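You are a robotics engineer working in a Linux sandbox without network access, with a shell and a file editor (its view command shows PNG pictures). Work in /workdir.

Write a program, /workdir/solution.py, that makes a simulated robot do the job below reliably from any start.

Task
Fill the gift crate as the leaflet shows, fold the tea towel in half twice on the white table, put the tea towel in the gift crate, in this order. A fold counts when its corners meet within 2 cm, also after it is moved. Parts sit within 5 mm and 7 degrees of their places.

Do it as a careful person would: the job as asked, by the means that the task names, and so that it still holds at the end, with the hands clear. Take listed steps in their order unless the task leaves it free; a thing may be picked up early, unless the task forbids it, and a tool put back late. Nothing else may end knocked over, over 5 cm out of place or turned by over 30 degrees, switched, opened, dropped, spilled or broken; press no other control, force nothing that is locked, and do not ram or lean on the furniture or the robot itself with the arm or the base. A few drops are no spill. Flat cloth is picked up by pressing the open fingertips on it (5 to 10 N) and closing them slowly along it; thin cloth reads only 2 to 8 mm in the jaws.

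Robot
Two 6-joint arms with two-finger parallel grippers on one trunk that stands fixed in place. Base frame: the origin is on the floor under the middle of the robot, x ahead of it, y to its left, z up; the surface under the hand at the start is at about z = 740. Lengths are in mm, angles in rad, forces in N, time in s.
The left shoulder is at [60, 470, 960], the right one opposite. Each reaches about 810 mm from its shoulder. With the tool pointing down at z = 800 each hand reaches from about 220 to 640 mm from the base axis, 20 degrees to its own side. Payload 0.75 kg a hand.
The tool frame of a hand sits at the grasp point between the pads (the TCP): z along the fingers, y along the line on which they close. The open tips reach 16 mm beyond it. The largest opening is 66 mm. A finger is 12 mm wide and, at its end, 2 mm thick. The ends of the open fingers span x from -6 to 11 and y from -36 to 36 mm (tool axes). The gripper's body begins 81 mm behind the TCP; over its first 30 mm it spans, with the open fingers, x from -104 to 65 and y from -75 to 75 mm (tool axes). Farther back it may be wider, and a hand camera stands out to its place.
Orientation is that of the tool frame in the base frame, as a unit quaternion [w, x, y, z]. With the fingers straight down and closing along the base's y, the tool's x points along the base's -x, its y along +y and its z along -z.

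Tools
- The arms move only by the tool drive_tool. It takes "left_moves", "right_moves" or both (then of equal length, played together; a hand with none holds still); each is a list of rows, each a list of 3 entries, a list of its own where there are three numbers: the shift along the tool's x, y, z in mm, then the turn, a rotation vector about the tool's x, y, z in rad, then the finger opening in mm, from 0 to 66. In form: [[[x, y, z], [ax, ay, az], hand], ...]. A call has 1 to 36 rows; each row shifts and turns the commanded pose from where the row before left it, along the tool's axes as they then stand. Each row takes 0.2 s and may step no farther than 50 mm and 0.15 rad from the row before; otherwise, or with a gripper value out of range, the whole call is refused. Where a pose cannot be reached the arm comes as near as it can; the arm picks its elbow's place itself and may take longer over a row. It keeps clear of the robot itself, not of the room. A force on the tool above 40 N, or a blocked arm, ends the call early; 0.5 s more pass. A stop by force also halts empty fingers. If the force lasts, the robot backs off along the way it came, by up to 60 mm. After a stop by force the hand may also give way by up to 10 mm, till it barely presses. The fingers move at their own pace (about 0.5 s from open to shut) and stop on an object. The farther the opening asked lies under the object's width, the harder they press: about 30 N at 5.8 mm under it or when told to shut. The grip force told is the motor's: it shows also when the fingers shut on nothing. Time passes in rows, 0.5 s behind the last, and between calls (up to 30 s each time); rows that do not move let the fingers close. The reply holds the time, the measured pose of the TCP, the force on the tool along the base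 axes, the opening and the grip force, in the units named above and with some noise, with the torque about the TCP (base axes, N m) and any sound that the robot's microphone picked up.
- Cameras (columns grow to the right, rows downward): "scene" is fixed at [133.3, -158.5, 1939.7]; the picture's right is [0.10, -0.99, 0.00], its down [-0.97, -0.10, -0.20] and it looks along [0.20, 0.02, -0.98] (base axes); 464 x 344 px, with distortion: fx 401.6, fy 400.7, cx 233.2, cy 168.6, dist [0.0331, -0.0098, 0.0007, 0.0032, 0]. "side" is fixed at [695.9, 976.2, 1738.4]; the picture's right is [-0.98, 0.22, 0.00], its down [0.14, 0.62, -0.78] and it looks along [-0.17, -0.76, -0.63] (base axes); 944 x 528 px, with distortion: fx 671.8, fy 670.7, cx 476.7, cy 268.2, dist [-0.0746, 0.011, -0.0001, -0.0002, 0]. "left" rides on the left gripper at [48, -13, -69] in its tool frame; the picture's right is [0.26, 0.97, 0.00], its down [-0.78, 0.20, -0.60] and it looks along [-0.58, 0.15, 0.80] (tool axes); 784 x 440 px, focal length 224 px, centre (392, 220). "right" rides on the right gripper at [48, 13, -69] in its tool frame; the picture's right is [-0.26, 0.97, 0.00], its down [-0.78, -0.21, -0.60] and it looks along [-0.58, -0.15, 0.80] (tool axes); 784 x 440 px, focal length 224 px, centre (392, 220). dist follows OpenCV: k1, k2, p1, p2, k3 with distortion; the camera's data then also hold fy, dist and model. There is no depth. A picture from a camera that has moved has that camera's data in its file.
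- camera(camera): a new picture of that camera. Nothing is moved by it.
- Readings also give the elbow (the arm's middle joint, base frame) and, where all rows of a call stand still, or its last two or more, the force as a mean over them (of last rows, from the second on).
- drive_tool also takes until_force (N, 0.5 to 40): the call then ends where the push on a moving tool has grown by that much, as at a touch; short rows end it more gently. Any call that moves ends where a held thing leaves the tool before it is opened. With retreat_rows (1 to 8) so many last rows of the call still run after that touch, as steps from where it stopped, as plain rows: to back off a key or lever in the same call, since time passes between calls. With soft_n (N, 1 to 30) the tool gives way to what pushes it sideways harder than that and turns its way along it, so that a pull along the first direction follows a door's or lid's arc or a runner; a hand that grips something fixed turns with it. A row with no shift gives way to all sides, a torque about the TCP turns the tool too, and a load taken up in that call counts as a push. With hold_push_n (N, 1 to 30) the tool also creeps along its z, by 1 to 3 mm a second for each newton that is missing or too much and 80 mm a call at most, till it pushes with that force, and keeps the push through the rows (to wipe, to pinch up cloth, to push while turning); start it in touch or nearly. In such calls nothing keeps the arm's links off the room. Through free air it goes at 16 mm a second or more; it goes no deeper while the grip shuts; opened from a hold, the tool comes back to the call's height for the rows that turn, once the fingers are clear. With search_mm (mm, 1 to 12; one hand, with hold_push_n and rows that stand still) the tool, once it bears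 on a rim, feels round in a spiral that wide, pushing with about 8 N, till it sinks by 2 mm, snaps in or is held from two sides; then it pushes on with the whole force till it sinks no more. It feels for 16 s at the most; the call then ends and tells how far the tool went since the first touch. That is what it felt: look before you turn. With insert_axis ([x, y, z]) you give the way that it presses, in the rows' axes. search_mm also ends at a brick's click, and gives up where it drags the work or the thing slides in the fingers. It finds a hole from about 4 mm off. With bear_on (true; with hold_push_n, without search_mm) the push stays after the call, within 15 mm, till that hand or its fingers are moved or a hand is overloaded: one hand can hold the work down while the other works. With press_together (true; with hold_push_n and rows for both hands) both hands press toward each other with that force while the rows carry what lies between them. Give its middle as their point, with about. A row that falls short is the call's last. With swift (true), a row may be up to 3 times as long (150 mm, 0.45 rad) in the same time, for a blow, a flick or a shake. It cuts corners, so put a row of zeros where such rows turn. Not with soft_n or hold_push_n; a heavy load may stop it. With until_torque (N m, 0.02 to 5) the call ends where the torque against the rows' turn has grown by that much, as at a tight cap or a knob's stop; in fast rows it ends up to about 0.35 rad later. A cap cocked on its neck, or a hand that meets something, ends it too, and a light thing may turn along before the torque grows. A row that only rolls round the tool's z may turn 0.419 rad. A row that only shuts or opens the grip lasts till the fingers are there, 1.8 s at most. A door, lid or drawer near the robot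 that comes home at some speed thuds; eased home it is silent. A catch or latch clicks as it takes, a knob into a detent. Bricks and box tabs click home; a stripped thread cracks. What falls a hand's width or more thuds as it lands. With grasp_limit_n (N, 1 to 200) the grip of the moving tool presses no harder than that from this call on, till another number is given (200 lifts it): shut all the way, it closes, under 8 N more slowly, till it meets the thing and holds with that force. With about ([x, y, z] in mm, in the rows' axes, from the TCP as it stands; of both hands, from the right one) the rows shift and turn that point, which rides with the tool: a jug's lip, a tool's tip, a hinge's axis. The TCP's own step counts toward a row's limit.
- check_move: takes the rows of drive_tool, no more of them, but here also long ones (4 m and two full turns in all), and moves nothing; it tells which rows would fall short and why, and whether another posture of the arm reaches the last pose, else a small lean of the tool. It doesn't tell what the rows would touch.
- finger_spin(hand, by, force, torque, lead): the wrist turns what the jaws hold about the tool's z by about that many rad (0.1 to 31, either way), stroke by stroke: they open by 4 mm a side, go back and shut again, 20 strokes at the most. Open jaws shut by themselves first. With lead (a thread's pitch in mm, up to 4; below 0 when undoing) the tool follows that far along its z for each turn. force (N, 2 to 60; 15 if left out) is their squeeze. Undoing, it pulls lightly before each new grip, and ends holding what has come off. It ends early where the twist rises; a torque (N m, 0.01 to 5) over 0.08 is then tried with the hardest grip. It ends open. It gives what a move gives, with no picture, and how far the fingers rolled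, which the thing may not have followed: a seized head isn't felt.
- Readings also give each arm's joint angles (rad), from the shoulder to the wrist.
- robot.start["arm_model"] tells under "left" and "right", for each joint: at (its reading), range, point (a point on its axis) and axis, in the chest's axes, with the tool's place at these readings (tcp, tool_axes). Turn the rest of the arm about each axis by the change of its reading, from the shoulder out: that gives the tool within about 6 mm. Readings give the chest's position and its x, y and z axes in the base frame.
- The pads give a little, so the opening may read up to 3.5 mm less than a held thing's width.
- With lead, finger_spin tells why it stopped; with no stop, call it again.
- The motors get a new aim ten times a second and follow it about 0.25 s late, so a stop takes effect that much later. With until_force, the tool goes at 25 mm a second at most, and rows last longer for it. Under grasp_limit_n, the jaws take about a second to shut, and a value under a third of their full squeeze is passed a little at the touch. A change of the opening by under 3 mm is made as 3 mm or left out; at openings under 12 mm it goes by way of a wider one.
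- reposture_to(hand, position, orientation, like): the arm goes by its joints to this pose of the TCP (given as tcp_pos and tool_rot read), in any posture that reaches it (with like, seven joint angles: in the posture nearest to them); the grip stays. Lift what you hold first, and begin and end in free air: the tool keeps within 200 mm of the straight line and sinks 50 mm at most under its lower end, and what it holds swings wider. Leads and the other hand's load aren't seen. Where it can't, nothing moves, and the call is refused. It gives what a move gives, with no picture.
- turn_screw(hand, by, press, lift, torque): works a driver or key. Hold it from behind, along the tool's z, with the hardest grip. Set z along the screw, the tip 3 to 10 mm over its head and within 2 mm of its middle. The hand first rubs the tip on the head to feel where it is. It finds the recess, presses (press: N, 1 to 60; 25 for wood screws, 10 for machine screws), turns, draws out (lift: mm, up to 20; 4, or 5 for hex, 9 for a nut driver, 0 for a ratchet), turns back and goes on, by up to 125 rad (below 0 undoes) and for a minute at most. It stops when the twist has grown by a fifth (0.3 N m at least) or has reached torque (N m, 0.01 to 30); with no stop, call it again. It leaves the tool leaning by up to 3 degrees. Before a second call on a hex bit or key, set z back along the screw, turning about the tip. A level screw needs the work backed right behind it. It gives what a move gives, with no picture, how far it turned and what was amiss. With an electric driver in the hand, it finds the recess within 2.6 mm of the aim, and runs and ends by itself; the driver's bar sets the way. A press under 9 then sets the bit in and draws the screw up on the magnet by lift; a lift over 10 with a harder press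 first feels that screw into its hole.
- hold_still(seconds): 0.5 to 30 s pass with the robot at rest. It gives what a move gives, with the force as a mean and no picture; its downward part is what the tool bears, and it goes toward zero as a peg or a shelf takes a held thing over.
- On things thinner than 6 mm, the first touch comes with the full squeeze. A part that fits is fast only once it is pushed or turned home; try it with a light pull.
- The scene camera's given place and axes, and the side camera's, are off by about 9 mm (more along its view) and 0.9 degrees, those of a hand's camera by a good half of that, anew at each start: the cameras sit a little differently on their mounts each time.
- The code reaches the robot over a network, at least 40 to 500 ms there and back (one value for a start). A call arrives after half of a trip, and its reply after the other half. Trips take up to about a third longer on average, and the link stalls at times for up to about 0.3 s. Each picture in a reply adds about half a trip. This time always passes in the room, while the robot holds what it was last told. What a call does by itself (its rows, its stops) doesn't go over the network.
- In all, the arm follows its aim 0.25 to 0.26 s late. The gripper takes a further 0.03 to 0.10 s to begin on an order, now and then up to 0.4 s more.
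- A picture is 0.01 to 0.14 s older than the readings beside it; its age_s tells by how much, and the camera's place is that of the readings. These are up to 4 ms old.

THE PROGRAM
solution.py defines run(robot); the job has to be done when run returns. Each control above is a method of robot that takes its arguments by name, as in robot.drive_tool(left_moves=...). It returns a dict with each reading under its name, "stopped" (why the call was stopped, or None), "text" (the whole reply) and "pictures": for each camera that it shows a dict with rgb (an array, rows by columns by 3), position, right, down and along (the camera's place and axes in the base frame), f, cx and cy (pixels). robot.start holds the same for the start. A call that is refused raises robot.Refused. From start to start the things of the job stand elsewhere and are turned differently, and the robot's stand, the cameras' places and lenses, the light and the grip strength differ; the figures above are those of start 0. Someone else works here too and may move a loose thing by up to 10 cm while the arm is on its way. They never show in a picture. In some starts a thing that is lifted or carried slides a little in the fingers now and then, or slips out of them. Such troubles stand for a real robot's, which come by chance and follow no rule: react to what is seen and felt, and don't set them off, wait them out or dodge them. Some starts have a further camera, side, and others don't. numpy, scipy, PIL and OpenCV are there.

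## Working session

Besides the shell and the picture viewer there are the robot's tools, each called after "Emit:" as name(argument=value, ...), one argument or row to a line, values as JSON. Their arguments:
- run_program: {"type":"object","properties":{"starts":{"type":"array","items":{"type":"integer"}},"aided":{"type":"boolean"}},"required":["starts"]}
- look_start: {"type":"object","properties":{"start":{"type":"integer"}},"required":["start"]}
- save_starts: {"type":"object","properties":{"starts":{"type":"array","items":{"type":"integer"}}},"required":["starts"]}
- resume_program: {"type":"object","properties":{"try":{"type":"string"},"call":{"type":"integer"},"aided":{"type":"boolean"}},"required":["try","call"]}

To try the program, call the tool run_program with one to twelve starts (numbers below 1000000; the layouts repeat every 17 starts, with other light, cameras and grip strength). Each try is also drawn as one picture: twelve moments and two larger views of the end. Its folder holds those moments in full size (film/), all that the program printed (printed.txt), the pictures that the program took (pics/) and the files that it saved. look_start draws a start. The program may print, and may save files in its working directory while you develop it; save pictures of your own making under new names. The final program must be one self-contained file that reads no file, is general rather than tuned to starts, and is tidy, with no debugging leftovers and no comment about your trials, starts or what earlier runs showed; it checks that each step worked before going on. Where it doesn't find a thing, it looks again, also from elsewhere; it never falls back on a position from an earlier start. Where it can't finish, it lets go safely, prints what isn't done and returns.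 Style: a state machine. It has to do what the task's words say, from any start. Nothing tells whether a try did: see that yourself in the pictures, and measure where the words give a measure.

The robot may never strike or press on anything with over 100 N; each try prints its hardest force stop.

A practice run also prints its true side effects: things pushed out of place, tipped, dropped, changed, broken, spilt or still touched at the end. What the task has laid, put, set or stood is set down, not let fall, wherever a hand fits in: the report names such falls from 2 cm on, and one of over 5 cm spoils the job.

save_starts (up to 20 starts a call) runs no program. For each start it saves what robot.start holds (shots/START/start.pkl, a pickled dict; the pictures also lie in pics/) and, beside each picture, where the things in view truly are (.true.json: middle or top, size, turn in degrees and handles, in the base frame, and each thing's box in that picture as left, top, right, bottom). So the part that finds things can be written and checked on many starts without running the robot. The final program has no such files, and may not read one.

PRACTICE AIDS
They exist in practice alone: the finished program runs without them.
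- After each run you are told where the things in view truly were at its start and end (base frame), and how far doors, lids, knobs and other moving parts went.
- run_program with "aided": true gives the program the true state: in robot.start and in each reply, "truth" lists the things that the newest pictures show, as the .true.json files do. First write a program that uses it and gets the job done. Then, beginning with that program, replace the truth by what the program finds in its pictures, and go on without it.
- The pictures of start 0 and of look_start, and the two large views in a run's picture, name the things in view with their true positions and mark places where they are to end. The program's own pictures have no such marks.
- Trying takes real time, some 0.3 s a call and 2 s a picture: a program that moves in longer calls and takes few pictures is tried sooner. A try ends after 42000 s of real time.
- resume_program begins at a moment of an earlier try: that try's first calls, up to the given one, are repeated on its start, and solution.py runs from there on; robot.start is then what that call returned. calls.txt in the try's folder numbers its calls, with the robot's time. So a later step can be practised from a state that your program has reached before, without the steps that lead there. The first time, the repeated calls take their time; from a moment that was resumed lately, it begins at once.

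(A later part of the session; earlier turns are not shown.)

```bash
cd /workdir && cat src/d_rig.py src/f_plan.py
```

```text
# --------------------------------------------------------------------------
# Calibration while working: every sighting of a standing thing ties the cameras together
# --------------------------------------------------------------------------

SCENE_SPREAD = np.r_[6, 6, 10, vec(0.6, 0.6, 0.6) * DEG]
SIGHTING_NOISE = np.r_[0.6, 0.6, 0.6, vec(0.15, 0.15, 0.15) * DEG]


class Unknown:
    def __init__(self, size):
        self.error = np.zeros(size)


class Landmark(Unknown):
    """A thing that stands level and still."""

    def __init__(self, place, yaw):
        super().__init__(3)
        self.first, self.turn = level(place, yaw), pose()

    def placed(self, error):
        return nudged(self.first, vec(error[0], error[1], 0, 0, 0, error[2]))

    @property
    def pose(self):
        return self.placed(self.error) @ self.turn


class Survey:
    """Least squares over the `error` of all that is registered."""

    def __init__(self):
        self.slots, self.spread, self.facts = {}, np.zeros(0), []

    def register(self, owner, spread):
        self.slots[owner] = np.arange(len(spread)) + len(self.spread)
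        self.spread = np.r_[self.spread, spread]
        return owner

    def landmark(self, T, z=TABLE):
        return self.register(Landmark(at_height(T[:3, 3], z), heading(T[:3, 0])), (60, 60, 0.3))

    def add(self, owners, residual):
        """Add a fact: residual(*errors of the owners) should be zero, with unit variance."""
        self.facts.append({"owners": owners, "residual": residual, "at": None})
        for _ in range(3):
            self.solve()

    def linearise(self, fact, index, x):
        cuts = np.cumsum([len(owner.error) for owner in fact["owners"]])[:-1]
        values = [fact["residual"](*np.split(y * self.spread[index], cuts))
                  for y in np.vstack([x, x + 1e-3 * np.eye(len(x))])]
        fact.update(at=x, value=values[0], slope=(np.array(values[1:]) - values[0]).T / 1e-3)

    def solve(self):
        x = np.concatenate([owner.error for owner in self.slots]) / self.spread
        normal, pull = np.eye(len(x)), -x
        for fact in self.facts:
            index = np.concatenate([self.slots[owner] for owner in fact["owners"]])
            fresh = fact["at"] is None
            if fresh or abs(x[index] - fact["at"]).max() > 0.4:
                self.linearise(fact, index, x[index])
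            miss = fact["value"] + fact["slope"] @ (x[index] - fact["at"])
            weight = 0.1 if fresh else 1 / (1 + miss @ miss / 25)
            normal[np.ix_(index, index)] += weight * fact["slope"].T @ fact["slope"]
            pull[index] -= weight * fact["slope"].T @ miss
        x = (x + np.linalg.solve(normal, pull)) * self.spread
        for owner, index in self.slots.items():
            owner.error = x[index]


def whitener(info, vague, noise):
    """The matrix that scales a miss to unit variance; the rows of `noise` are further errors of a fit."""
    covariance = np.linalg.inv(info + np.diag(vague ** -2.0)) + noise.T @ noise
    return np.linalg.inv(np.linalg.cholesky(covariance))


# --------------------------------------------------------------------------
# The robot: moving and looking in true coordinates
# --------------------------------------------------------------------------

class Trouble(Exception):
    """A step did not work."""


class Rig:
    def __init__(self, robot):
        self.robot = robot
        self.survey, self.tints = Survey(), collections.defaultdict(list)
        self.left, self.right = self.arms = [Arm(side, robot.start) for side in ("left", "right")]
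        self.scene = self.survey.register(Unknown(6), SCENE_SPREAD)
        for arm in self.arms:
            self.survey.register(arm, ARM_SPREAD)
            self.anchor(arm)
            self.seat_camera(self.view(arm, robot.start["pictures"][arm.side]), 1.0)

    def anchor(self, arm):
        """The fingertips lie within some millimetres of where they are read."""
        q, tip = arm.joints, arm.reading[:3, 3]
        self.survey.add([arm], lambda error: (apply(arm.deviation(q, error), tip) - tip) / 5)

    def seat_camera(self, view, scale=0.3):
        """Learn from the fingers in a picture how the hand's camera sits."""
        arm = view.arm
        seat = arm.camera
        outline = np.concatenate([pieces(a, b, 5) for a, b in FINGER_EDGES])
        one, other = fingers([outline], arm.width)
        edges = np.concatenate([one, other[:, ::-1]])
        fit = EdgeFit(View(view.picture, seat), lambda x: apply(seat @ inv(nudged(seat, x)), edges),
                      LIGHTER, ARM_SPREAD[11:] * scale, contrast=0.1)
        if fit.share > 0.5:
            found = nudged(seat, fit.x)
            scaled = whitener(3 * fit.info, 10 * ARM_SPREAD[11:], np.diag(0.03 * ARM_SPREAD[11:]))
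            self.survey.add([arm], lambda error: scaled @ gap(found, nudged(arm.seat, error[11:])))

    def view(self, arm, picture, alone=False):
        view = View(picture, tints=self.tints[arm])
        told = view.T
        view.arm, view.picture = arm, picture
        if arm is None:
            view.owner, view.placed = self.scene, lambda error: nudged(told, error)
        else:
            q, reading = arm.joints, told @ inv(arm.seat)
            view.owner = arm
            view.placed = lambda error: arm.deviation(q, error) @ reading @ nudged(arm.seat, error[11:])
            arm.reading = reading
        view.T = view.placed(view.owner.error)
        for other in [arm] if alone else self.arms:
            view.hidden |= view.cover(other.parts()[:4 if other is arm else None], 1 if arm is None else 2)
        return view

    def look(self, arm=None, alone=False):
        """A new picture from an arm's camera, or from the scene camera; `alone` if the other arm hides nothing."""
        name = "scene" if arm is None else arm.side
        return self.view(arm, self.robot.camera(camera=name)["pictures"][name], alone)

    def sighted(self, view, mark, fit):
        """Tell the survey that a rigid fit in this view shows the landmark."""
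        blur = np.r_[(fit.pose[:3, 3] - view.eye) * 0.8 / fit.size, 0, 0, 0]
        scaled = whitener(fit.info, np.r_[50, 50, 50, 0.3, 0.3, 0.3], np.vstack([np.diag(SIGHTING_NOISE), blur]))
        quarters = round(heading((inv(mark.first) @ fit.pose)[:3, 0]) / (math.pi / 2))
        before, after = inv(fit.pivot) @ view.T, level((0, 0, 0), quarters * math.pi / 2) @ inv(fit.pose) @ fit.pivot

        def residual(camera_error, mark_error):
            return scaled @ gap(np.eye(4), before @ inv(view.placed(camera_error)) @ mark.placed(mark_error) @ after)
        self.survey.add([view.owner, mark], residual)
        corrected = view.placed(view.owner.error)
        fit.pose, view.T = corrected @ inv(view.T) @ fit.pose, corrected

    def run(self, *paths, **options):
        """Play paths together. Returns None, or why they were stopped; the paths then keep the rows that are left."""
        paths = [path for path in paths if path.rows]
        total = max((len(path.rows) for path in paths), default=0)
        for first in range(0, total, 36):
            moves, swift = {}, False
            for path in paths:
                arm, rows = path.arm, []
                for i in range(first, min(first + 36, total)):
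                    before = arm.command
                    arm.command, arm.opening, arm.aim, arm.trim, arm.play = path.rows[min(i, len(path.rows) - 1)]
                    step = inv(before) @ arm.command
                    shift, turn = step[:3, 3], rotvec(step[:3, :3])
                    swift |= norm(shift) > 49.9 or norm(turn) > 0.149
                    rows.append([np.round(shift, 4).tolist(), np.round(turn, 6).tolist(), arm.opening])
                moves[arm.side + "_moves"] = rows
            reply = self.robot.drive_tool(**moves, **options, **({"swift": True} if swift else {}))
            for arm in self.arms:
                arm.read(reply)
            if reply["stopped"]:
                dbg('STOP', reply["stopped"])  # DEV
                row = re.search(r"row (\d+)", reply["stopped"])
                for path in paths:
                    path.arm.rest()
                    path.rows = path.rows[first + (int(row[1]) - 1 if row else 36):] or path.rows[-1:]
                return reply["stopped"]
            if "out of reach" in reply["text"]:
                dbg('STOP', re.search(".*out of reach.*", reply["text"])[0])  # DEV
                for path in paths:
                    self.align(path.arm)
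                if any(norm(gap(path.end, path.arm.pose)[:3]) > 20 for path in paths):
                    return "it is out of reach"
        return None

    def align(self, arm):
        """Send the arm to where it is by an absolute pose, so that its commanded pose is known."""
        x, y, z, w = Rotation.from_matrix(arm.reading[:3, :3]).as_quat()
        like = np.insert(arm.joints * arm.signs, 2, 0)
        reply = self.robot.reposture_to(hand=arm.side, position=arm.reading[:3, 3].tolist(),
                                        orientation=[w, x, y, z], like=like.tolist())
        arm.rest()
        arm.read(reply)

    def settle(self, *arms, within=1.5, tries=2):
        """Make up for sag and friction until the arms stand at their goals."""
        for _ in range(tries):
            dbg('   off', *[g6(gap(arm.goal, arm.pose)) for arm in arms])  # DEV
            astray = [arm for arm in arms if norm(gap(arm.pose, arm.goal) * (1, 1, 0.5, 50, 50, 100)) > within]
            if not astray:
                return
            self.move(*(Path(arm).correct().wait(1) for arm in astray))

    def move(self, *paths, **options):
        stopped = self.run(*paths, **options)
        if stopped:
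            raise Trouble(stopped)


# --------------------------------------------------------------------------
# The parts of the crate as the leaflet shows them, and the ways to hold them
# --------------------------------------------------------------------------

ROUND = [level((0, 0, 0), k * math.pi / 12) for k in range(24)]
QUARTERS, TWOFOLD = ROUND[::6], ROUND[::12]


class Grip:
    """A tool pose in a part's frame, with the fingertips `depth` beyond a point of the part."""

    def __init__(self, point, yaw, lean, width, cost=0.0, final=True, depth=6.0):
        R = downward(yaw * DEG, lean * DEG)
        self.tool = pose(point - R @ (TIP - depth * UP), R)
        self.width, self.cost, self.final = width, cost, final
        self.wide, self.ajar = min(OPEN, width + 30), width + 7

    def fits(self, width):
        return max(self.width - 4.5, 1.2) < width < self.width + 3.5


class Part:
    """`home` is its place in the crate, reached from `entry` mm above; `turns` leave it looking the same."""

    def __init__(self, name, model, home, entry, turns, grips, wobble=0.012):
        self.name, self.model, self.entry, self.turns = name, model, entry, turns
        self.wobble = wobble  # how far it may lean in its place
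        self.home = pose(at_height(home, Crate.FLOOR))
        self.grips = [grip for grip in grips if clearance(hand(grip.width + 4), grip.tool, [(model, pose())]) > 0.5]
        self.pose = None  # where it stands, if that is known
        self.last = None  # where it was before it went astray
        self.arm = self.grip = self.in_hand = None
        self.packed, self.retries = False, 0


def leaflet_parts():
    """The divider first, then the jars, then the spoon and the dipper."""
    leans = (-15, 0, 15, 25, 35, 45)
    divider = [Grip((x, 0, 31), 0, lean, 6, abs(lean - 10) / 30 - x / 6, depth=4) for lean in leans for x in (0, -30)]
    divider += [Grip((x, 0, 28), 0, lean, 6, abs(x) / 30, final=False) for x, lean in
                [*itertools.product((-55, -70, -85), (35, 45, 55)), (-100, 25), (70, -35), (85, -20), (100, 0)]]
    jar = [Grip((0, 0, z), 0, lean, 44, abs(lean - 10) / 30 + z / 20) for lean in leans[1:] + (55,) for z in (42, 50)]
    shaft = [(z, lean) for z in (47, 53) for lean in (45, 55, 65, 90)]
    spoon = [Grip((0, 0, 86), 0, lean, 4, abs(lean - 30) / 20) for lean in leans]
    spoon += [Grip((0, 0, 88), 90, lean, 20, 5 + abs(lean - 25) / 30) for lean in leans]
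    spoon += [Grip((0, 0, z), yaw, lean, 7, 1 + abs(yaw - 90) / 60) for z, lean in shaft for yaw in range(0, 180, 15)]
    dipper = [Grip((0, 0, 86), 0, lean, 19, abs(lean - 30) / 20) for lean in leans]
    dipper += [Grip((0, 0, z), 0, lean, 7, 1.0, final=False) for z, lean in shaft]
    return ([Part("divider", DIVIDER, (0, Crate.SLOT), 34, TWOFOLD, divider)]
            + [Part(colour + " jar", JARS[colour], bay, 42, ROUND, jar) for colour, bay in Crate.BAYS.items()]
            + [Part("spoon", SPOON, Crate.SOCKETS["spoon"], 28, TWOFOLD, spoon, 0.04),
               Part("dipper", DIPPER, Crate.SOCKETS["dipper"], 28, ROUND, dipper, 0.04)])


# --------------------------------------------------------------------------
# Choosing grips and ways that keep clear of everything
# --------------------------------------------------------------------------

# The table, the robot's own stand, the wall and its shelf.
ROOM = Solid(box((100, -1100, 600), (900, 600, TABLE)), box((-200, -800, 600), (160, 800, 852)),
             box((815, -1100, 600), (950, 1100, 1500)), box((470, -1100, 1380), (950, 1100, 1500)))
MEETINGS = [vec(400, 0, 880), vec(360, -50, 880), vec(360, 50, 880)]


def backed(T, distance):
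    return shifted(T, -distance * T[:3, 2])


def cheapest(options):
    """The option whose first entry, its cost, is least."""
    return min(options, key=lambda option: option[0], default=(math.inf, None))


def access(arm, part, T, grip, opening, obstacles):
    """The cost of the easiest way to reach a part at T with a grip, and the part's pose turned to suit it."""
    options = []
    for turned in (T @ turn for turn in part.turns):
        tool = turned @ grip.tool
        cost = arm.strain(tool)
        if cost < math.inf:
            cost += (arm.strain(shifted(tool, (part.entry + 20) * UP)) + arm.strain(backed(tool, 50))) / 3
            options.append((cost + grip.cost, turned))
    best = (math.inf, None)
    for cost, turned in sorted(options, key=lambda option: option[0]):
        if cost >= best[0]:
            break
        tool = turned @ grip.tool
        room = min(clearance(hand(width), backed(tool, distance), obstacles, 12)
                   for width, distance in ((opening, 0), (opening, 25), (OPEN, 65)))
        if room > 1:
            best = cheapest([best, (cost + 4 * ramp(room, 12, 1) ** 2, turned)])
    return best


def accesses(arm, part, T, obstacles, placing):
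    """(cost, grip, turned pose) for each grip with which the part can be picked at T, or placed there."""
    found = [(*access(arm, part, T, grip, grip.ajar if placing else grip.wide, obstacles), grip)
             for grip in part.grips if grip.final or not placing]
    return sorted(((cost, grip, turned) for cost, turned, grip in found if cost < math.inf), key=lambda o: o[0])


def meeting(part, giver, held, taker, grip):
    """The cost of passing the part from the grip `held` to `grip`, its pose for that, and the taker's turn."""
    best = (math.inf, None, None)
    places = [(giver.strain(T @ held.tool) + giver.strain(backed(T @ held.tool, 50)) / 3, T)
              for T in (pose(point) @ turn for point in MEETINGS for turn in ROUND)]
    places = [place for place in places if place[0] < 3]
    for turn in part.turns[::2 if part.turns is ROUND else 1]:
        tool = turn @ grip.tool
        room = min(clearance(hand(grip.wide), backed(tool, coming), [(hand(held.wide), backed(held.tool, leaving))])
                   for coming, leaving in ((50, 0), (0, 0), (0, 25), (0, 50)))
        if room > 12:
            crowding = 3 * ramp(room, 30, 12) ** 2
            best = cheapest([best] + [(crowding + cost + taker.strain(T @ tool) + taker.strain(backed(T @ tool, 60)) / 3,
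                                       T, turn) for cost, T in places if crowding + cost < best[0]])
    return best


def handover(part, giver, picks, taker, placings):
    """The cheapest (cost, pick, placing, meeting pose, turn) that joins a pick with a placing."""
    best = (math.inf, None)
    pairs = sorted(itertools.product(picks, placings), key=lambda pair: pair[0][0] + pair[1][0])
    for pick, placing in pairs:
        if pick[0] + placing[0] + 1.5 >= best[0]:
            break
        if norm(apply(pick[1].tool, TIP) - apply(placing[1].tool, TIP)) > 25:
            cost, T, turn = meeting(part, giver, pick[1], taker, placing[1])
            best = cheapest([best, (cost + pick[0] + placing[0], pick, placing, T, turn)])
    return best


def route(arm, T, opening, load, obstacles):
    """A path to T, lifted as far as is needed to pass the obstacles. `load` is the part in the hand."""
    shape = hand(round(max(arm.width, opening)))

    def room(tool):
        carried = [(shape, tool)] + ([] if load is None else [(load.model, tool @ load.in_hand)])
        return np.array([min(clearance(*body, [obstacle], 22) for body in carried) for obstacle in obstacles])

    def raised(tool, z):
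        inward = unit(at_height(arm.shoulder - tool[:3, 3], 0))
        lifted = [shifted(tool, (z - tool[2, 3]) * (UP + slope * inward)) for slope in (0, 0.4, 1)]
        return next((above for above in lifted if z > tool[2, 3] and arm.strain(above) < math.inf), tool)
    start = arm.goal
    enough, options = np.minimum(room(start), room(T)) - 2, []
    for lift in (0, 25, 50, 85, 130, 200):
        z = min(start[2, 3], T[2, 3]) + lift
        stops = [start, raised(start, z), raised(T, z), T]
        least = np.min([room(tool) for A, B in zip(stops, stops[1:]) for tool in arm.between(A, B, 30)], 0)
        lack = (np.maximum(enough - least, 0) * (1 + 9 * ramp(least, 12, 0))).sum()
        options.append((lack + lift / 12, stops))
        if lack < 2:
            break
    dbg('  route', arm.side, [round(o[0]) for o in options]) if len(options) > 1 else 0  # DEV
    stops, path = cheapest(options)[1], Path(arm).open(opening)
    for A, B in zip(stops, stops[1:]):
        if A is not B:
            path.swing(B, 100 if load is None else 60)
    return path


def side_look(arm, tool, obstacles):
    """A pose from which the hand's camera sees what lies between the fingertips at `tool` from one side."""
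    def cost(T):
        return arm.strain(T) + 20 * ramp(clearance(hand(OPEN), T, obstacles), 25, 5)
    poses = [backed(tool @ pose(TIP, rot(angle * EX)) @ pose(-TIP), 95) for angle in (-0.55, 0.55)]
    least, T = cheapest((cost(T), T) for T in poses)
    return T if least < 12 else None


def gaze(arm, point, distance, yaw=0.0, lean=0.25):
    """A pose from which the hand's camera sees a point past the fingers; yaw counts from the arm's own way."""
    options, way = [], heading(point - arm.shoulder)
    for more_lean, less_yaw in itertools.product((0, 0.15, -0.15, 0.3, 0.45, 0.6, 0.75), (1, 0.5, 0)):
        R = downward(way + yaw * less_yaw, lean + more_lean)
        T = pose(point - R @ (vec(48, 0, -69) + distance * unit((-0.2, 0, 1))), R)
        options.append((arm.strain(T) + 3 * abs(more_lean) + 2 * (1 - less_yaw) + 9 * ramp(T[2, 3], 880, 840), T))
    cost, T = cheapest(options)
    return T if cost < 9 or distance > 700 else gaze(arm, point, distance + 60, yaw, lean)
```

```bash
cd /workdir && cat src/g_bench.py
```

```text
# --------------------------------------------------------------------------
# The bench: what stands where, and moving and looking among it
# --------------------------------------------------------------------------

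WORK_AREA, CELL = ((190, -680), (810, 520)), 3.0
FLOOR = floor_plan(*WORK_AREA, CELL, TABLE)


def near(T, reach):
    return T[:2, 3] - reach, T[:2, 3] + reach


def at_floor(grid, points):
    """The values under points of a grid that is laid out like FLOOR."""
    return sample(grid, (np.asarray(points) - FLOOR[0, 0])[:, 1::-1] / CELL)


def standing(T, z=TABLE):
    return level(at_height(T[:3, 3], z), heading(T[:3, 0]))


def table_edges(view):
    """Where the white table ends toward the robot, and on the left."""
    light = np.nan_to_num(view.read(view.shades.min(-1), FLOOR), nan=-3)
    x, y = FLOOR[:, 0, 0], FLOOR[0, :, 1]
    along_x = np.percentile(light[:, abs(y) < 330], 70, axis=1)
    along_y = np.percentile(light[abs(x - 460) < 150], 70, axis=0)
    rise, fall = (ndimage.gaussian_filter1d(np.exp(profile), 2, order=1) for profile in (along_x, along_y))
    return x[(rise * (x < 340)).argmax()], y[(fall * (y > 250)).argmin()]


class Bench(Rig):
    def __init__(self, robot):
        super().__init__(robot)
        self.parts = leaflet_parts()
        self.block = Part("block", BLOCK, (0, 0), 0, TWOFOLD,
                          [Grip((0, 0, 13), 0, lean, 44, abs(lean - 20) / 30) for lean in (0, 15, 30)])
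        self.marks = {}  # model: landmark, for the things that stand still
        self.fixtures = {}  # model: pose, for the holder and the leaflet
        self.heap = None  # the room that the crumpled towel takes up
        self.edges = None  # the table's near x and its left y

    @property
    def crate(self):
        return self.marks[CRATE].pose

    def other(self, arm):
        return self.left if arm is self.right else self.right

    def nearest(self, point):
        return self.left if point[1] > 0 else self.right

    def ground(self, point):
        """The height of what a thing at this point rests on."""
        return TABLE + Crate.FLOOR * (abs(apply(inv(self.crate), point)[:2]).max() < Crate.INNER)

    def forget(self, part):
        """The part, with its stand, no longer serves as a landmark."""
        self.marks = {model: mark for model, mark in self.marks.items() if part.model not in model.members}

    def load(self, arm):
        return next((part for part in self.parts + [self.block] if part.arm is arm), None)

    def things(self, without=None):
        """The rigid things on the table, each with its pose."""
        found = list(self.fixtures.items())
        found += [(part.model, part.pose) for part in self.parts + [self.block]
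                  if part.pose is not None and part is not without and not part.packed]
        if CRATE in self.marks:
            found += [(CRATE, self.crate)] + [(part.model, self.crate @ part.home) for part in self.parts if part.packed]
        return found

    def obstacles(self, without=None):
        return [(ROOM, pose())] + self.things(without)

    def surroundings(self, arm):
        """All that an arm has to pass: the obstacles, the towel, and the other hand with its load."""
        other = self.other(arm)
        found, load = self.obstacles() + [(hand(round(other.width)), other.pose)], self.load(other)
        found += [] if self.heap is None else [(self.heap, pose())]
        return found + ([] if load is None else [(load.model, other.pose @ load.in_hand)])

    def free_space(self, things):
        """For each point of FLOOR, how far it is from these things and from the table's edges."""
        free = ((FLOOR[..., 0] > self.edges[0]) & (FLOOR[..., 1] < self.edges[1])).astype(np.uint8)
        for solid, T in things:
            cells = (apply(T, solid.points) - FLOOR[0, 0])[:, 1::-1] / CELL
            cv2.fillConvexPoly(free, cv2.convexHull(cells.round().astype(np.int32)), 0)
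        return ndimage.distance_transform_edt(free) * CELL

    def way(self, arm, T, opening=None):
        return route(arm, T, arm.opening if opening is None else opening, self.load(arm), self.surroundings(arm))

    def go(self, arm, T, opening=None):
        self.move(self.way(arm, T, opening))

    def aside(self, arm):
        """The way to a place where the arm covers nothing."""
        return self.way(arm, pose((280, 690 * arm.outward, 990), downward(0.3 * arm.outward)))

    def park(self):
        self.move(*map(self.aside, self.arms))

    def squeeze(self, arm, opening):
        self.move(Path(arm).open(opening).wait(1))

    def withdraw(self, arm, d, step=12.0):
        """Go straight by d, as far as that is in reach."""
        ends = [shifted(arm.goal, share * d) for share in (1, 0.6, 0.3)]
        self.move(Path(arm).line(next((T for T in ends if arm.strain(T) < math.inf), ends[-1]), step))

    def peek(self, arm, point, distance, yaw=0.0, lean=0.25):
        self.go(arm, gaze(arm, point, distance, yaw, lean), OPEN)
        return self.look(arm)

    def mark(self, model, view, fit):
        self.marks[model] = self.survey.landmark(fit.pose)
        self.sighted(view, self.marks[model], fit)

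    def recognise(self, view, model, shift=4.0, turn=0.015):
        """Look for a standing thing where it was, and learn from it. Tells whether it shows there."""
        pivot = None if view.arm is None else pose(view.arm.pose[:3, 3])
        fit = model.fit(view, self.marks[model].pose, shift, turn, pivot)
        seen = fit.merit > 0.5 and fit.used.mean() > (0.15 if model is CRATE else 0.5)
        dbg('  rec', view.arm and view.arm.side, model.colour, len(model.parts), fit.count, fit.merit, g6(fit.x)) if fit.count else 0  # DEV
        if seen:
            self.sighted(view, self.marks[model], fit)
        return seen

    def observe(self, view, first=None):
        """Learn from all the standing things in a view, beginning with one that may be far off."""
        if view.arm is not None and view.arm.width > 50:
            self.seat_camera(view)
        if first is None or self.recognise(view, first, 7.0, 0.035):
            for model in [model for model in self.marks if model is not first]:
                self.recognise(view, model)

    def search(self, find, arm=None, last=None):
        """Look for a thing where it was last, then from above, then from all around. Gives view and fit."""
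        def views():
            if arm is not None:
                yield self.peek(arm, at_height(last[:3, 3], TABLE), 330), near(last, 150)
            self.park()
            yield self.look(), WORK_AREA
            for x, y in itertools.product((620, 380), (330, 110, -110, -330, -550)):
                seeker, other = self.arms if y > 0 else self.arms[::-1]
                if not self.load(seeker):
                    self.move(self.aside(other))
                    yield self.peek(seeker, vec(x, y, TABLE), 380), near(pose((x, y, 0)), 230)
        for view, area in views():
            fit = find(view, *area)
            dbg('  search', view.arm and view.arm.side, fit and fit.merit, fit and fit.pose[:3, 3])  # DEV
            if fit is not None:
                return view, fit
        raise Trouble("it is nowhere to be seen")

    def acquire(self, arm, model, find, distance):
        """First sight of a landmark by a hand whose camera may still be off by some degrees."""
        place = self.marks[model].pose
        for yaw, lean in ((0, 0.1), (0.5, 0.3), (-0.5, 0.3)):
            view = self.peek(arm, place[:3, 3], distance, yaw, lean)
            rough = find(view, *near(place, 90))
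            guesses = [place]
            if rough is not None:
                turn = wrap(heading(rough.pose[:3, 0]) - heading(place[:3, 0]), math.pi / 2)
                guesses.append(level(rough.pose[:3, 3], heading(place[:3, 0]) + turn))
            fit = max((model.fit(view, guess, shift, 0.05, pose(pivot[:3, 3])) for guess in guesses
                       for shift, pivot in ((18, arm.pose), (10, guess))), key=lambda fit: fit.merit)
            dbg('  acquire', arm.side, rough and rough.merit, fit.count, fit.merit, g6(fit.x))  # DEV
            if fit.merit > 0.45 and fit.used.mean() > 0.4:
                return view, fit
        raise Trouble("the hand's camera does not show it")

    def locate_crate(self):
        """Find the crate and which way it faces, and calibrate the right arm on it."""
        def weigh(view, fit):
            pivot = None if view.arm is None else pose(view.arm.pose[:3, 3])
            first = fit.pose @ QUARTERS[-round(heading((inv(mark.first) @ fit.pose)[:3, 0]) / (math.pi / 2))]
            fits = [CRATE.fit(view, first @ turn, 2, 0.008, pivot) for turn in QUARTERS]
            best = max(fits, key=lambda fit: fit.merit)
            dbg('  crate', fit.count, [round(f.merit, 2) for f in fits], g6(fit.x))  # DEV
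            if best.merit > 0.5:
                self.sighted(view, mark, best)
            merits[:] += [fit.merit for fit in fits]
            mark.turn = QUARTERS[merits.argmax()]
        self.marks.pop(CRATE, None)
        view, fit = self.search(find_crate)
        mark, merits = self.survey.landmark(fit.pose), np.zeros(4)
        self.marks[CRATE] = mark
        weigh(view, fit)
        weigh(*self.acquire(self.right, CRATE, find_crate, 330))
        for distance, yaw, lean in ((280, 0.7, 0.5), (250, 1.6, 0.1), (250, -0.6, -0.1), (220, -1.5, 0.5)):
            view = self.peek(self.right, self.crate[:3, 3], distance, yaw, lean)
            self.seat_camera(view)
            weigh(view, CRATE.fit(view, self.crate, 7, 0.035, pose(self.right.pose[:3, 3])))

    def follow_crate(self):
        """See from above whether the crate has been moved."""
        self.park()
        view, before = self.masked(self.look()), self.crate
        fit = find_crate(view, *near(before, 130))
        if fit is not None:
            turned = min((fit.pose @ turn for turn in QUARTERS), key=lambda T: norm(gap(before, T)[3:]))
            dbg('  follow', g6(gap(before, turned)))  # DEV
            if norm(gap(before, turned) * (1, 1, 0, 0, 0, 150)) > 8:
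                self.mark(CRATE, view, CRATE.fit(view, standing(turned), (4, 4, 1), 0.012))

    def masked(self, view, without=None):
        """The view with all the parts hidden that are packed or held."""
        view, placed = copy.copy(view), []
        for part in self.parts:
            if part is not without and (part.packed or part.arm is not None):
                T = self.crate @ part.home if part.packed else part.arm.pose @ part.in_hand
                placed += [apply(T, piece) for piece in part.model.parts]
        view.hidden = view.hidden | view.cover(placed, 3)
        return view

    def towel_pixels(self, view):
        """The largest patches of red checks in a view, as a mask."""
        jars = view.cover([apply(T, model.points) for model, T in self.things() if model in JARS.values()], 3)
        red = (view.shades @ vec(1, -1.8, 0.8) > 0.11) & (view.shades[..., 0] > -1.9) & (view.hidden | jars == 0)
        labels, count = ndimage.label(red, np.ones((3, 3)))
        sizes = np.r_[0, np.bincount(labels.ravel())[1:]]
        return (ndimage.binary_fill_holes((sizes > max(150, sizes.max() / 6))[labels]) > view.hidden).astype(np.uint8)

    def towel_points(self, view, area=WORK_AREA, cell=CELL, z=TABLE + 2):
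        """The points of a level grid that the towel covers."""
        plan = floor_plan(*area, cell, z)
        return plan[sample(255 * self.towel_pixels(view), view.project(plan)) > 127]

    def look_at_crate(self, arm):
        """A view of the crate, in which it lies exactly where it is thought to stand. Follows it if it has slid."""
        view = self.look(arm)
        bare = self.masked(view)
        fit = CRATE.fit(bare, self.crate, (4, 4, 2), 0.012, pose(arm.pose[:3, 3]))
        dbg('  crate', arm.side, fit.count, fit.merit, g6(fit.x))  # DEV
        if fit.count >= 15 and fit.score > 0.38:
            if arm is self.right and (norm(fit.x[:2]) > 2.5 or abs(fit.x[5]) > 0.012):
                self.mark(CRATE, bare, fit)
            else:
                self.sighted(bare, self.marks[CRATE], fit)
            view.T = bare.T if arm is self.right else self.crate @ inv(fit.pose) @ bare.T
        elif fit.count >= 15 and arm is self.right:
            raise Trouble("the crate is not where it was")
        return view

    def check_load(self, part, *views):
        """Make sure that the hand still holds the part, and measure how."""
        arm = part.arm
        if not part.grip.fits(arm.width):
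            raise Trouble("it is not in the fingers")
        belief = Belief(arm.pose @ part.in_hand, (2, 0.6, 2), (0.015, 0.05, 0.015), arm.pose @ pose(TIP - 6 * UP))
        for view in views or [self.look(arm)]:
            fit = part.model.refit(self.masked(view, part), belief, self.crate if views else None)
            dbg('  load', view.arm.side, part.name, arm.width, fit.count, fit.merit, g6(fit.x), 'err', err(part, fit.pose), rel_err(self, part, fit.pose))  # DEV
            if fit.merit > 0.35:
                belief = fit
        part.in_hand = inv(arm.pose) @ belief.pose
```

```bash
cd /workdir && cat src/h_fill.py
```

```text
# --------------------------------------------------------------------------
# Filling the crate. Each step returns the state that follows it.
# --------------------------------------------------------------------------

State = enum.Enum("State", "SURVEY NEXT_PART FIND_PART PICK CARRY HAND_OVER SET_ASIDE PLACE CHECK_PART RESCUE_PART "
                           "MAKE_ROOM MOVE_BLOCK LIFT_TOWEL TAKE_DIAGONAL TAKE_EDGE SPREAD TAKE_END FIRST_FOLD TURN_TOWEL "
                           "SECOND_FOLD STOW RESCUE_TOWEL RETURN_BLOCK RESCUE_BLOCK INSPECT DONE GIVE_UP")
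HOPS = [(0, 0), (2.7, 0), (2.7, 180), (2.7, 65), (2.7, -115), (2.7, -65), (2.7, 115), (5, 0), (5, 180)]  # mm, degrees


class Packer:
    def __init__(self, bench):
        self.bench = bench
        self.left, self.right = bench.arms
        self.part = None

    def survey(self):
        """Find all the things, and calibrate the arms and the scene camera on them."""
        bench = self.bench
        for arm in bench.arms:
            bench.align(arm)
        bench.park()
        above = bench.look()
        finders = {DIVIDER_IN_BLOCK: find_divider, FULL_HOLDER: find_holder, LEAFLET: find_leaflet}
        finders.update({jar: functools.partial(find_jar, jar) for jar in JARS.values()})
        for model, find in finders.items():
            fit = find(above, *WORK_AREA)
            bench.mark(model, *((above, fit) if fit else bench.search(find)))
        self.note_places(above)
        bench.locate_crate()
        bench.move(bench.aside(self.right))
        view, fit = bench.acquire(self.left, DIVIDER_IN_BLOCK, find_divider, 300)
        bench.sighted(view, bench.marks[DIVIDER_IN_BLOCK], fit)
        bench.recognise(view, FULL_HOLDER, 7, 0.03)
        bench.observe(bench.peek(self.left, fit.pose[:3, 3], 260, 0.9, 0.5), DIVIDER_IN_BLOCK)
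        for yaw, lean in ((-1.6, 0.3), (-0.9, 0.0)):
            bench.go(self.left, pose((400, 80, 930), downward(yaw, lean)))
            bench.observe(bench.look(self.left), CRATE)
        self.note_places(above)
        return State.NEXT_PART

    def note_places(self, above):
        bench = self.bench
        above.T = above.placed(bench.scene.error)
        bench.edges = table_edges(above)
        bench.block.pose, holder = bench.marks[DIVIDER_IN_BLOCK].pose, bench.marks[FULL_HOLDER].pose
        bench.fixtures.update({HOLDER: holder, LEAFLET: bench.marks[LEAFLET].pose})
        for part in bench.parts:
            if part.model is DIVIDER:
                part.pose = bench.block.pose @ IN_BLOCK
            else:
                part.pose = holder @ IN_HOLDER[part.name] if part.name in IN_HOLDER else bench.marks[part.model].pose
        heap = bench.towel_points(above, cell=7, z=TABLE + 20) - 20 * UP
        bench.heap = Solid(np.vstack([heap, (heap + heap.mean(0)) / 2 + 55 * UP])) if len(heap) else None
        dbg('places', *[err(p, p.pose)[:2] for p in bench.parts], vec(*bench.edges), bench.marks[LEAFLET].pose[:2, 3], heap.mean(0))  # DEV

    def next_part(self):
        self.part = next((part for part in self.bench.parts if not part.packed), None)
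        if self.part is None:
            return State.MAKE_ROOM
        return State.FIND_PART if self.part.pose is None else State.PICK

    def find_part(self):
        """Look for a part that is not where it was: in its stand, which may have been moved, or on the table."""
        bench, part = self.bench, self.part
        bench.forget(part)
        _, fit = bench.search(functools.partial(self.spot, part), bench.nearest(part.last[:3, 3]), part.last)
        part.pose = fit.pose
        if fit.model is DIVIDER_IN_BLOCK:
            bench.block.pose = standing(fit.pose)
            part.pose = bench.block.pose @ IN_BLOCK
        elif HOLDER in fit.model.members:
            bench.fixtures[HOLDER] = standing(fit.pose)
            for utensil in bench.parts[bench.parts.index(part):]:
                utensil.pose = bench.fixtures[HOLDER] @ IN_HOLDER[utensil.name]
        elif fit.pose[2, 2] > 0.98:
            part.pose = standing(fit.pose, bench.ground(fit.pose[:3, 3]))
        dbg('found', part.name, err(part, part.pose))  # DEV
        return State.PICK

    def spot(self, part, view, low, high):
        if part.model is DIVIDER:
            return find_divider(view, low, high)
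        if part.name in IN_HOLDER:
            return find_holder(view, low, high, FULL_HOLDER if part.model is SPOON else DIPPER_IN_HOLDER)
        return find_jar(part.model, view, low, high)

    def get_clear(self, part):
        """Let go of all but a part that is still properly held, and rise."""
        bench = self.bench
        if part.arm is not None and not part.grip.fits(part.arm.width):
            part.last, part.arm = part.arm.pose @ part.in_hand, None
        elif part.pose is not None:
            part.last, part.pose = part.pose, None
        part.packed = False
        for arm in sorted(bench.arms, key=lambda arm: arm is part.arm):
            if arm is not part.arm:
                bench.squeeze(arm, max(arm.opening, arm.width + 10))
            bench.withdraw(arm, 45 * (UP if arm is part.arm else -arm.goal[:3, 2]))

    def rescue_part(self):
        """After a mishap: see where the crate stands, and go on with the part if it is still held."""
        bench, part = self.bench, self.part
        self.get_clear(part)
        bench.follow_crate()
        if part.arm is None:
            return State.FIND_PART
        bench.check_load(part)
        return State.CARRY

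    def ways(self, arm, part, T, placing=False):
        return accesses(arm, part, T, self.bench.obstacles(part), placing)

    def placings(self, part):
        return self.ways(self.right, part, self.bench.crate @ part.home, True)

    def best_pick(self, part, T, placings):
        """(cost, arm, grip, turned pose) for the best way to get a part from T into the crate without setting it down."""
        direct = cheapest((pick[0] + placing[0], self.right, *pick[1:]) for pick in self.ways(self.right, part, T)
                          for placing in placings if pick[1] is placing[1])
        if direct[1] is not None or part.model in JARS.values():
            return direct
        cost, pick = handover(part, self.left, self.ways(self.left, part, T), self.right, placings)[:2]
        return direct if pick is None else (cost, self.left, *pick[1:])

    def sight(self, arm, part, belief):
        """What is known of the part's pose after a look with the hand's camera."""
        fit = part.model.refit(self.bench.look(arm, alone=True), belief)
        dbg('  sight', part.name, fit.count, fit.merit, g6(fit.x), 'err', err(part, fit.pose))  # DEV
        if fit.merit < (0.4 if isinstance(belief, Belief) else 0.22):
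            raise Trouble("it is not where it was")
        return fit

    def close_in(self, arm, part, grip, T, shift, turn):
        """Guide the hand onto a part that is expected at T, and shut it. Gives the part's pose in the hand."""
        bench = self.bench
        belief = Belief(T, shift, turn, T @ pose(part.model.high * UP / 2))
        oblique = side_look(arm, T @ grip.tool, bench.surroundings(arm)) if grip.width < 30 else None
        if oblique is not None:
            bench.go(arm, oblique, OPEN)
            with contextlib.suppress(Trouble):
                belief = self.sight(arm, part, belief)
        bench.go(arm, backed(belief.pose @ grip.tool, 65), OPEN)
        belief = self.sight(arm, part, belief)
        bench.move(Path(arm).open(grip.wide).line(backed(belief.pose @ grip.tool, 28), 25))
        bench.settle(arm, tries=1)
        T = self.sight(arm, part, belief).pose
        bench.move(Path(arm).line(backed(T @ grip.tool, 24)).line(T @ grip.tool, 12))
        bench.settle(arm, within=2.0, tries=1)
        bench.squeeze(arm, 0)
        dbg('  closed', arm.width, g6(gap(T @ grip.tool, arm.pose)))  # DEV
        if not grip.fits(arm.width):
            raise Trouble("the fingers missed it")
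        held = inv(arm.pose) @ T
        return shifted(held, -EY * apply(held @ grip.tool, TIP)[1])

    def take(self, part, arm, grip, T):
        bench = self.bench
        dbg('pick', part.name, arm.side, gs(grip))  # DEV
        if norm(bench.other(arm).pose[:3, 3] - T[:3, 3]) < 450:
            bench.move(bench.aside(bench.other(arm)))
        part.in_hand = self.close_in(arm, part, grip, T, vec(7, 7, 2), vec(0.015, 0.015, 0.02))
        part.arm, part.grip, part.pose = arm, grip, None
        bench.forget(part)
        bench.move(Path(arm).by(8 * UP).by(40 * UP, 14))
        bench.check_load(part)

    def pick(self):
        part = self.part
        choice = self.best_pick(part, part.pose, self.placings(part))
        if choice[1] is None:
            choice = cheapest((cost, arm, grip, T) for arm in self.bench.arms
                              for cost, grip, T in self.ways(arm, part, part.pose))
        if choice[1] is None:
            raise Trouble("no hand can take it")
        self.take(part, *choice[1:])
        return State.CARRY

    def carry(self):
        """Choose how the part gets from the hand that holds it to its place."""
        part, placings = self.part, self.placings(self.part)
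        if part.arm is self.right and any(placing[1] is part.grip for placing in placings):
            return State.PLACE
        if part.arm is self.left and part.model not in JARS.values():
            return State.HAND_OVER
        return State.SET_ASIDE

    def hand_over(self):
        bench, part, giver, taker = self.bench, self.part, self.left, self.right
        plan = handover(part, giver, [(0, part.grip)], taker, self.placings(part))
        if plan[1] is None:
            return State.SET_ASIDE
        _, _, (_, grip, _), T, turn = plan
        dbg('hand over', gs(grip), plan[0], T[:3, 3], heading(T[:3, 0]), heading(turn[:3, 0]))  # DEV
        bench.go(giver, T @ inv(part.in_hand))
        bench.check_load(part)
        held = self.close_in(taker, part, grip, giver.pose @ part.in_hand @ turn, 4.0, 0.025)
        bench.squeeze(giver, part.grip.wide)
        part.arm, part.grip, part.in_hand = taker, grip, held
        bench.move(Path(giver).line(backed(giver.goal, 50), 25))
        return State.PLACE

    def free_places(self, part, attitude, wish, reserved=None):
        """Poses on the table with room for the part in an attitude, those nearest to a wish first."""
        bench = self.bench
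        room = bench.free_space(bench.things(part) + [(solid, pose()) for solid in (bench.heap, reserved) if solid])
        spots, space = FLOOR[::4, ::4].reshape(-1, 3), room[::4, ::4].ravel()
        cost = np.linalg.norm(spots - wish, axis=1) + 300 * ramp(space, 75, 30) + 1e4 * (space < 26)
        for spot, turn in itertools.product(spots[np.argsort(cost)[:240]], ROUND[:12:3]):
            T = pose(spot) @ turn @ attitude
            if at_floor(room, apply(T, part.model.points)).min() > 5:
                yield T

    def put_down(self, part, T):
        bench, arm = self.bench, part.arm
        seat = T @ inv(part.in_hand)
        bench.go(arm, shifted(seat, 40 * UP))
        bench.move(Path(arm).line(shifted(seat, 8 * UP), 15))
        bench.settle(arm, tries=1)
        bench.move(Path(arm).line(shifted(seat, -2.5 * UP), 3))
        self.let_go(part, T, part.grip.wide)

    def let_go(self, part, T, opening):
        bench, arm = self.bench, part.arm
        bench.squeeze(arm, opening)
        part.arm, part.pose = None, T
        away = [backed(shifted(arm.goal, rise * UP), distance) for rise, distance in ((0, 25), (12, 50), (20, 70))]
        bench.move(Path(arm).line(away[0], 12).line(away[1]).open(OPEN).line(away[2]))

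    def set_aside(self):
        """Put the part where it can be taken with a better grip, or by the other hand."""
        bench, part, placings = self.bench, self.part, self.placings(self.part)
        for place in self.free_places(part, pose(), vec(420, -20, TABLE)):
            T = access(part.arm, part, place, part.grip, part.grip.wide, bench.obstacles())[1]
            if T is not None and self.best_pick(part, T, placings)[1] is not None:
                dbg('set aside', T[:3, 3])  # DEV
                self.put_down(part, T)
                return State.PICK
        raise Trouble("there is no room to set it down")

    def put_away(self, part):
        """Stand a held part on the nearest free place."""
        for place in self.free_places(part, pose(), at_height(part.arm.pose[:3, 3], TABLE)):
            T = access(part.arm, part, place, part.grip, part.grip.wide, self.bench.obstacles())[1]
            if T is not None:
                self.put_down(part, T)
                return

    def watch(self, part):
        """Measure the held part against the crate; a thin one from the side as well."""
        bench = self.bench
        bench.check_load(part, *map(bench.look_at_crate, bench.arms[part.model in JARS.values():]))

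    def vantage(self, point, tool):
        """A pose from which the left hand's camera sees a point under the right hand at `tool`, best from its side."""
        obstacles = self.bench.obstacles() + [(hand(OPEN), shifted(tool, z * UP)) for z in (0, -50)]

        def cost(T):
            sight = at_height(point - (T @ self.left.seat)[:3, 3], 0)
            return (20 * ramp(clearance(hand(OPEN), T, obstacles, 40), 40, 20) + self.left.strain(T) / 2 + norm(sight) / 100
                    + 3 * abs(unit(sight) @ toward(tool_yaw(tool))))
        return min((gaze(self.left, point, distance, yaw, 0.85) for distance in range(220, 460, 40)
                    for yaw in (0, -0.4, 0.4, -0.8, 0.8)), key=cost)

    def thread(self, arm, part, T):
        """Start the divider into its slots: one end first, then that end against the wall, then the other."""
        def held(along, depth, tilt, across=0.0, yaw=0.0):
            end = DIVIDER.high * EX
            return T @ pose(end + (along, across, part.entry - depth), rot((0, tilt, yaw))) @ pose(-end) @ inv(part.in_hand)
        path, tilt = Path(arm), 4 * DEG
        path.line(held(-3.5, -3, tilt), 4)
        for i, depth in enumerate(np.linspace(-3, 8, 31)):
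            path.add(held(-3.5, depth, tilt, across=2 * math.sin(i * math.pi / 6)))
        for i, along in enumerate(np.linspace(-3.5, 6, 13)):
            path.add(held(along, 8, tilt, across=1.5 * math.sin(i * math.pi / 3)))
        for i, share in enumerate(np.linspace(1, 0, 31)):
            path.add(held(6, 8, share * tilt, yaw=0.01 * math.sin(i * math.pi / 6)))
        self.bench.move(path.line(held(2, 9, 0), 2))
        self.watch(part)
        off = gap(np.eye(4), inv(T) @ arm.pose @ part.in_hand)
        dbg('  thread', g6(off), g6(gap(arm.goal, arm.pose)), arm.force, seat_err(part))  # DEV
        if abs(off[4]) > 2.2 * DEG:
            raise Trouble("one end has missed its slot")

    def sink(self, arm, part, T):
        """Lower the part to T. Where it meets an edge, lift it off and try next to that place."""
        for radius, angle in HOPS:
            seat = shifted(T, radius * toward(tool_yaw(arm.goal) + angle * DEG)) @ inv(part.in_hand)
            height, stalls = gap(seat, arm.pose)[2], 0
            if radius:
                self.bench.move(Path(arm).line(shifted(arm.goal, (arm.pose - arm.goal)[2, 3] * UP + 4 * UP), 4)
                                .line(shifted(seat, (height + 4) * UP), 3))
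                self.bench.settle(arm, within=0.8, tries=1)
            while height > 1.0 and stalls < 2:
                press = 5 if height > part.entry - 7 else 14
                path = Path(arm).correct(0 if stalls else 0.8, height=False)
                self.bench.move(path.line(shifted(seat, max(height - press, -2.5) * UP), press / 3))
                before, height = height, gap(seat, arm.pose)[2]
                dbg('  sink', radius, angle, g6(gap(seat, arm.pose)), arm.force)  # DEV
                stalls = stalls + 1 if height > before - 2 else 0
            if height < 8:
                return
        raise Trouble("it does not go in")

    def place(self):
        bench, part, arm = self.bench, self.part, self.right
        cost, turned = access(arm, part, bench.crate @ part.home, part.grip, part.grip.ajar, bench.obstacles())
        if turned is None:
            return State.SET_ASIDE
        home = inv(bench.crate) @ turned
        dbg('place', part.name, cost)  # DEV

        def above(height):
            return shifted(bench.crate @ home, (part.entry + height) * UP) @ inv(part.in_hand)
        bench.go(arm, above(25))
        if part.model not in JARS.values():
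            bench.go(self.left, self.vantage(turned[:3, 3] + 45 * UP, above(25)), OPEN)
        for height in (14, 12) if part.model is DIVIDER else (6, 3):
            self.watch(part)
            bench.move(Path(arm).line(above(height), 10))
            bench.settle(arm, within=0.8)
        if part.model is DIVIDER:
            self.thread(arm, part, bench.crate @ home)
        self.sink(arm, part, bench.crate @ home)
        self.let_go(part, bench.crate @ home, part.grip.ajar)
        return State.CHECK_PART

    def seated(self, part, views, slack):
        """Whether the part sits in its place in these views, give or take `slack` mm."""
        bench = self.bench
        home = bench.crate @ part.home
        middle = pose(part.model.high * UP / 2)
        fit, merits = Belief(home, (3, 3, 4), part.wobble, home @ middle), []
        for view in views:
            fit = part.model.refit(bench.masked(view, part), fit, bench.crate)
            merits += [fit.merit] * fit.count
            dbg('verify', part.name, view.arm.side, fit.count, fit.merit, g6(gap(np.eye(4), inv(home @ middle) @ fit.pose @ middle)), 'true', seat_err(part))  # DEV
        off = gap(np.eye(4), inv(home @ middle) @ fit.pose @ middle)
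        part.last = fit.pose
        return (len(merits) > 14 and np.mean(merits) > 0.45 and norm(off[:2]) < slack and abs(off[2]) < 5
                and norm(off[3:5]) < 6 * DEG)

    def check_part(self):
        """See that the part sits in its place; in doubt, look again from above."""
        bench, part, arm = self.bench, self.part, self.right
        jar = part.model in JARS.values()
        slack = min(3.3 + part.retries, 5) if jar else 6
        part.packed = True
        views = [bench.look_at_crate(arm) for arm in bench.arms[jar:]]
        if not jar:
            bench.move(bench.aside(self.left))
        if self.seated(part, views, slack):
            return State.NEXT_PART
        views = []
        for yaw, lean in ((-0.7, 0.4), (0.7, 0.4), (0, 0.1)):
            bench.go(arm, gaze(arm, (bench.crate @ part.home)[:3, 3], 230 + part.model.high[2], yaw, lean), OPEN)
            views.append(bench.look_at_crate(arm))
            if len(views) > 1 and self.seated(part, views[-2:], slack):
                return State.NEXT_PART
        part.packed, part.pose, part.retries = False, part.last, part.retries + 1
        dbg('NOT SEATED')  # DEV
        if part.retries > 3:
            raise Trouble("it does not sit in its place")
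        return State.PICK
```

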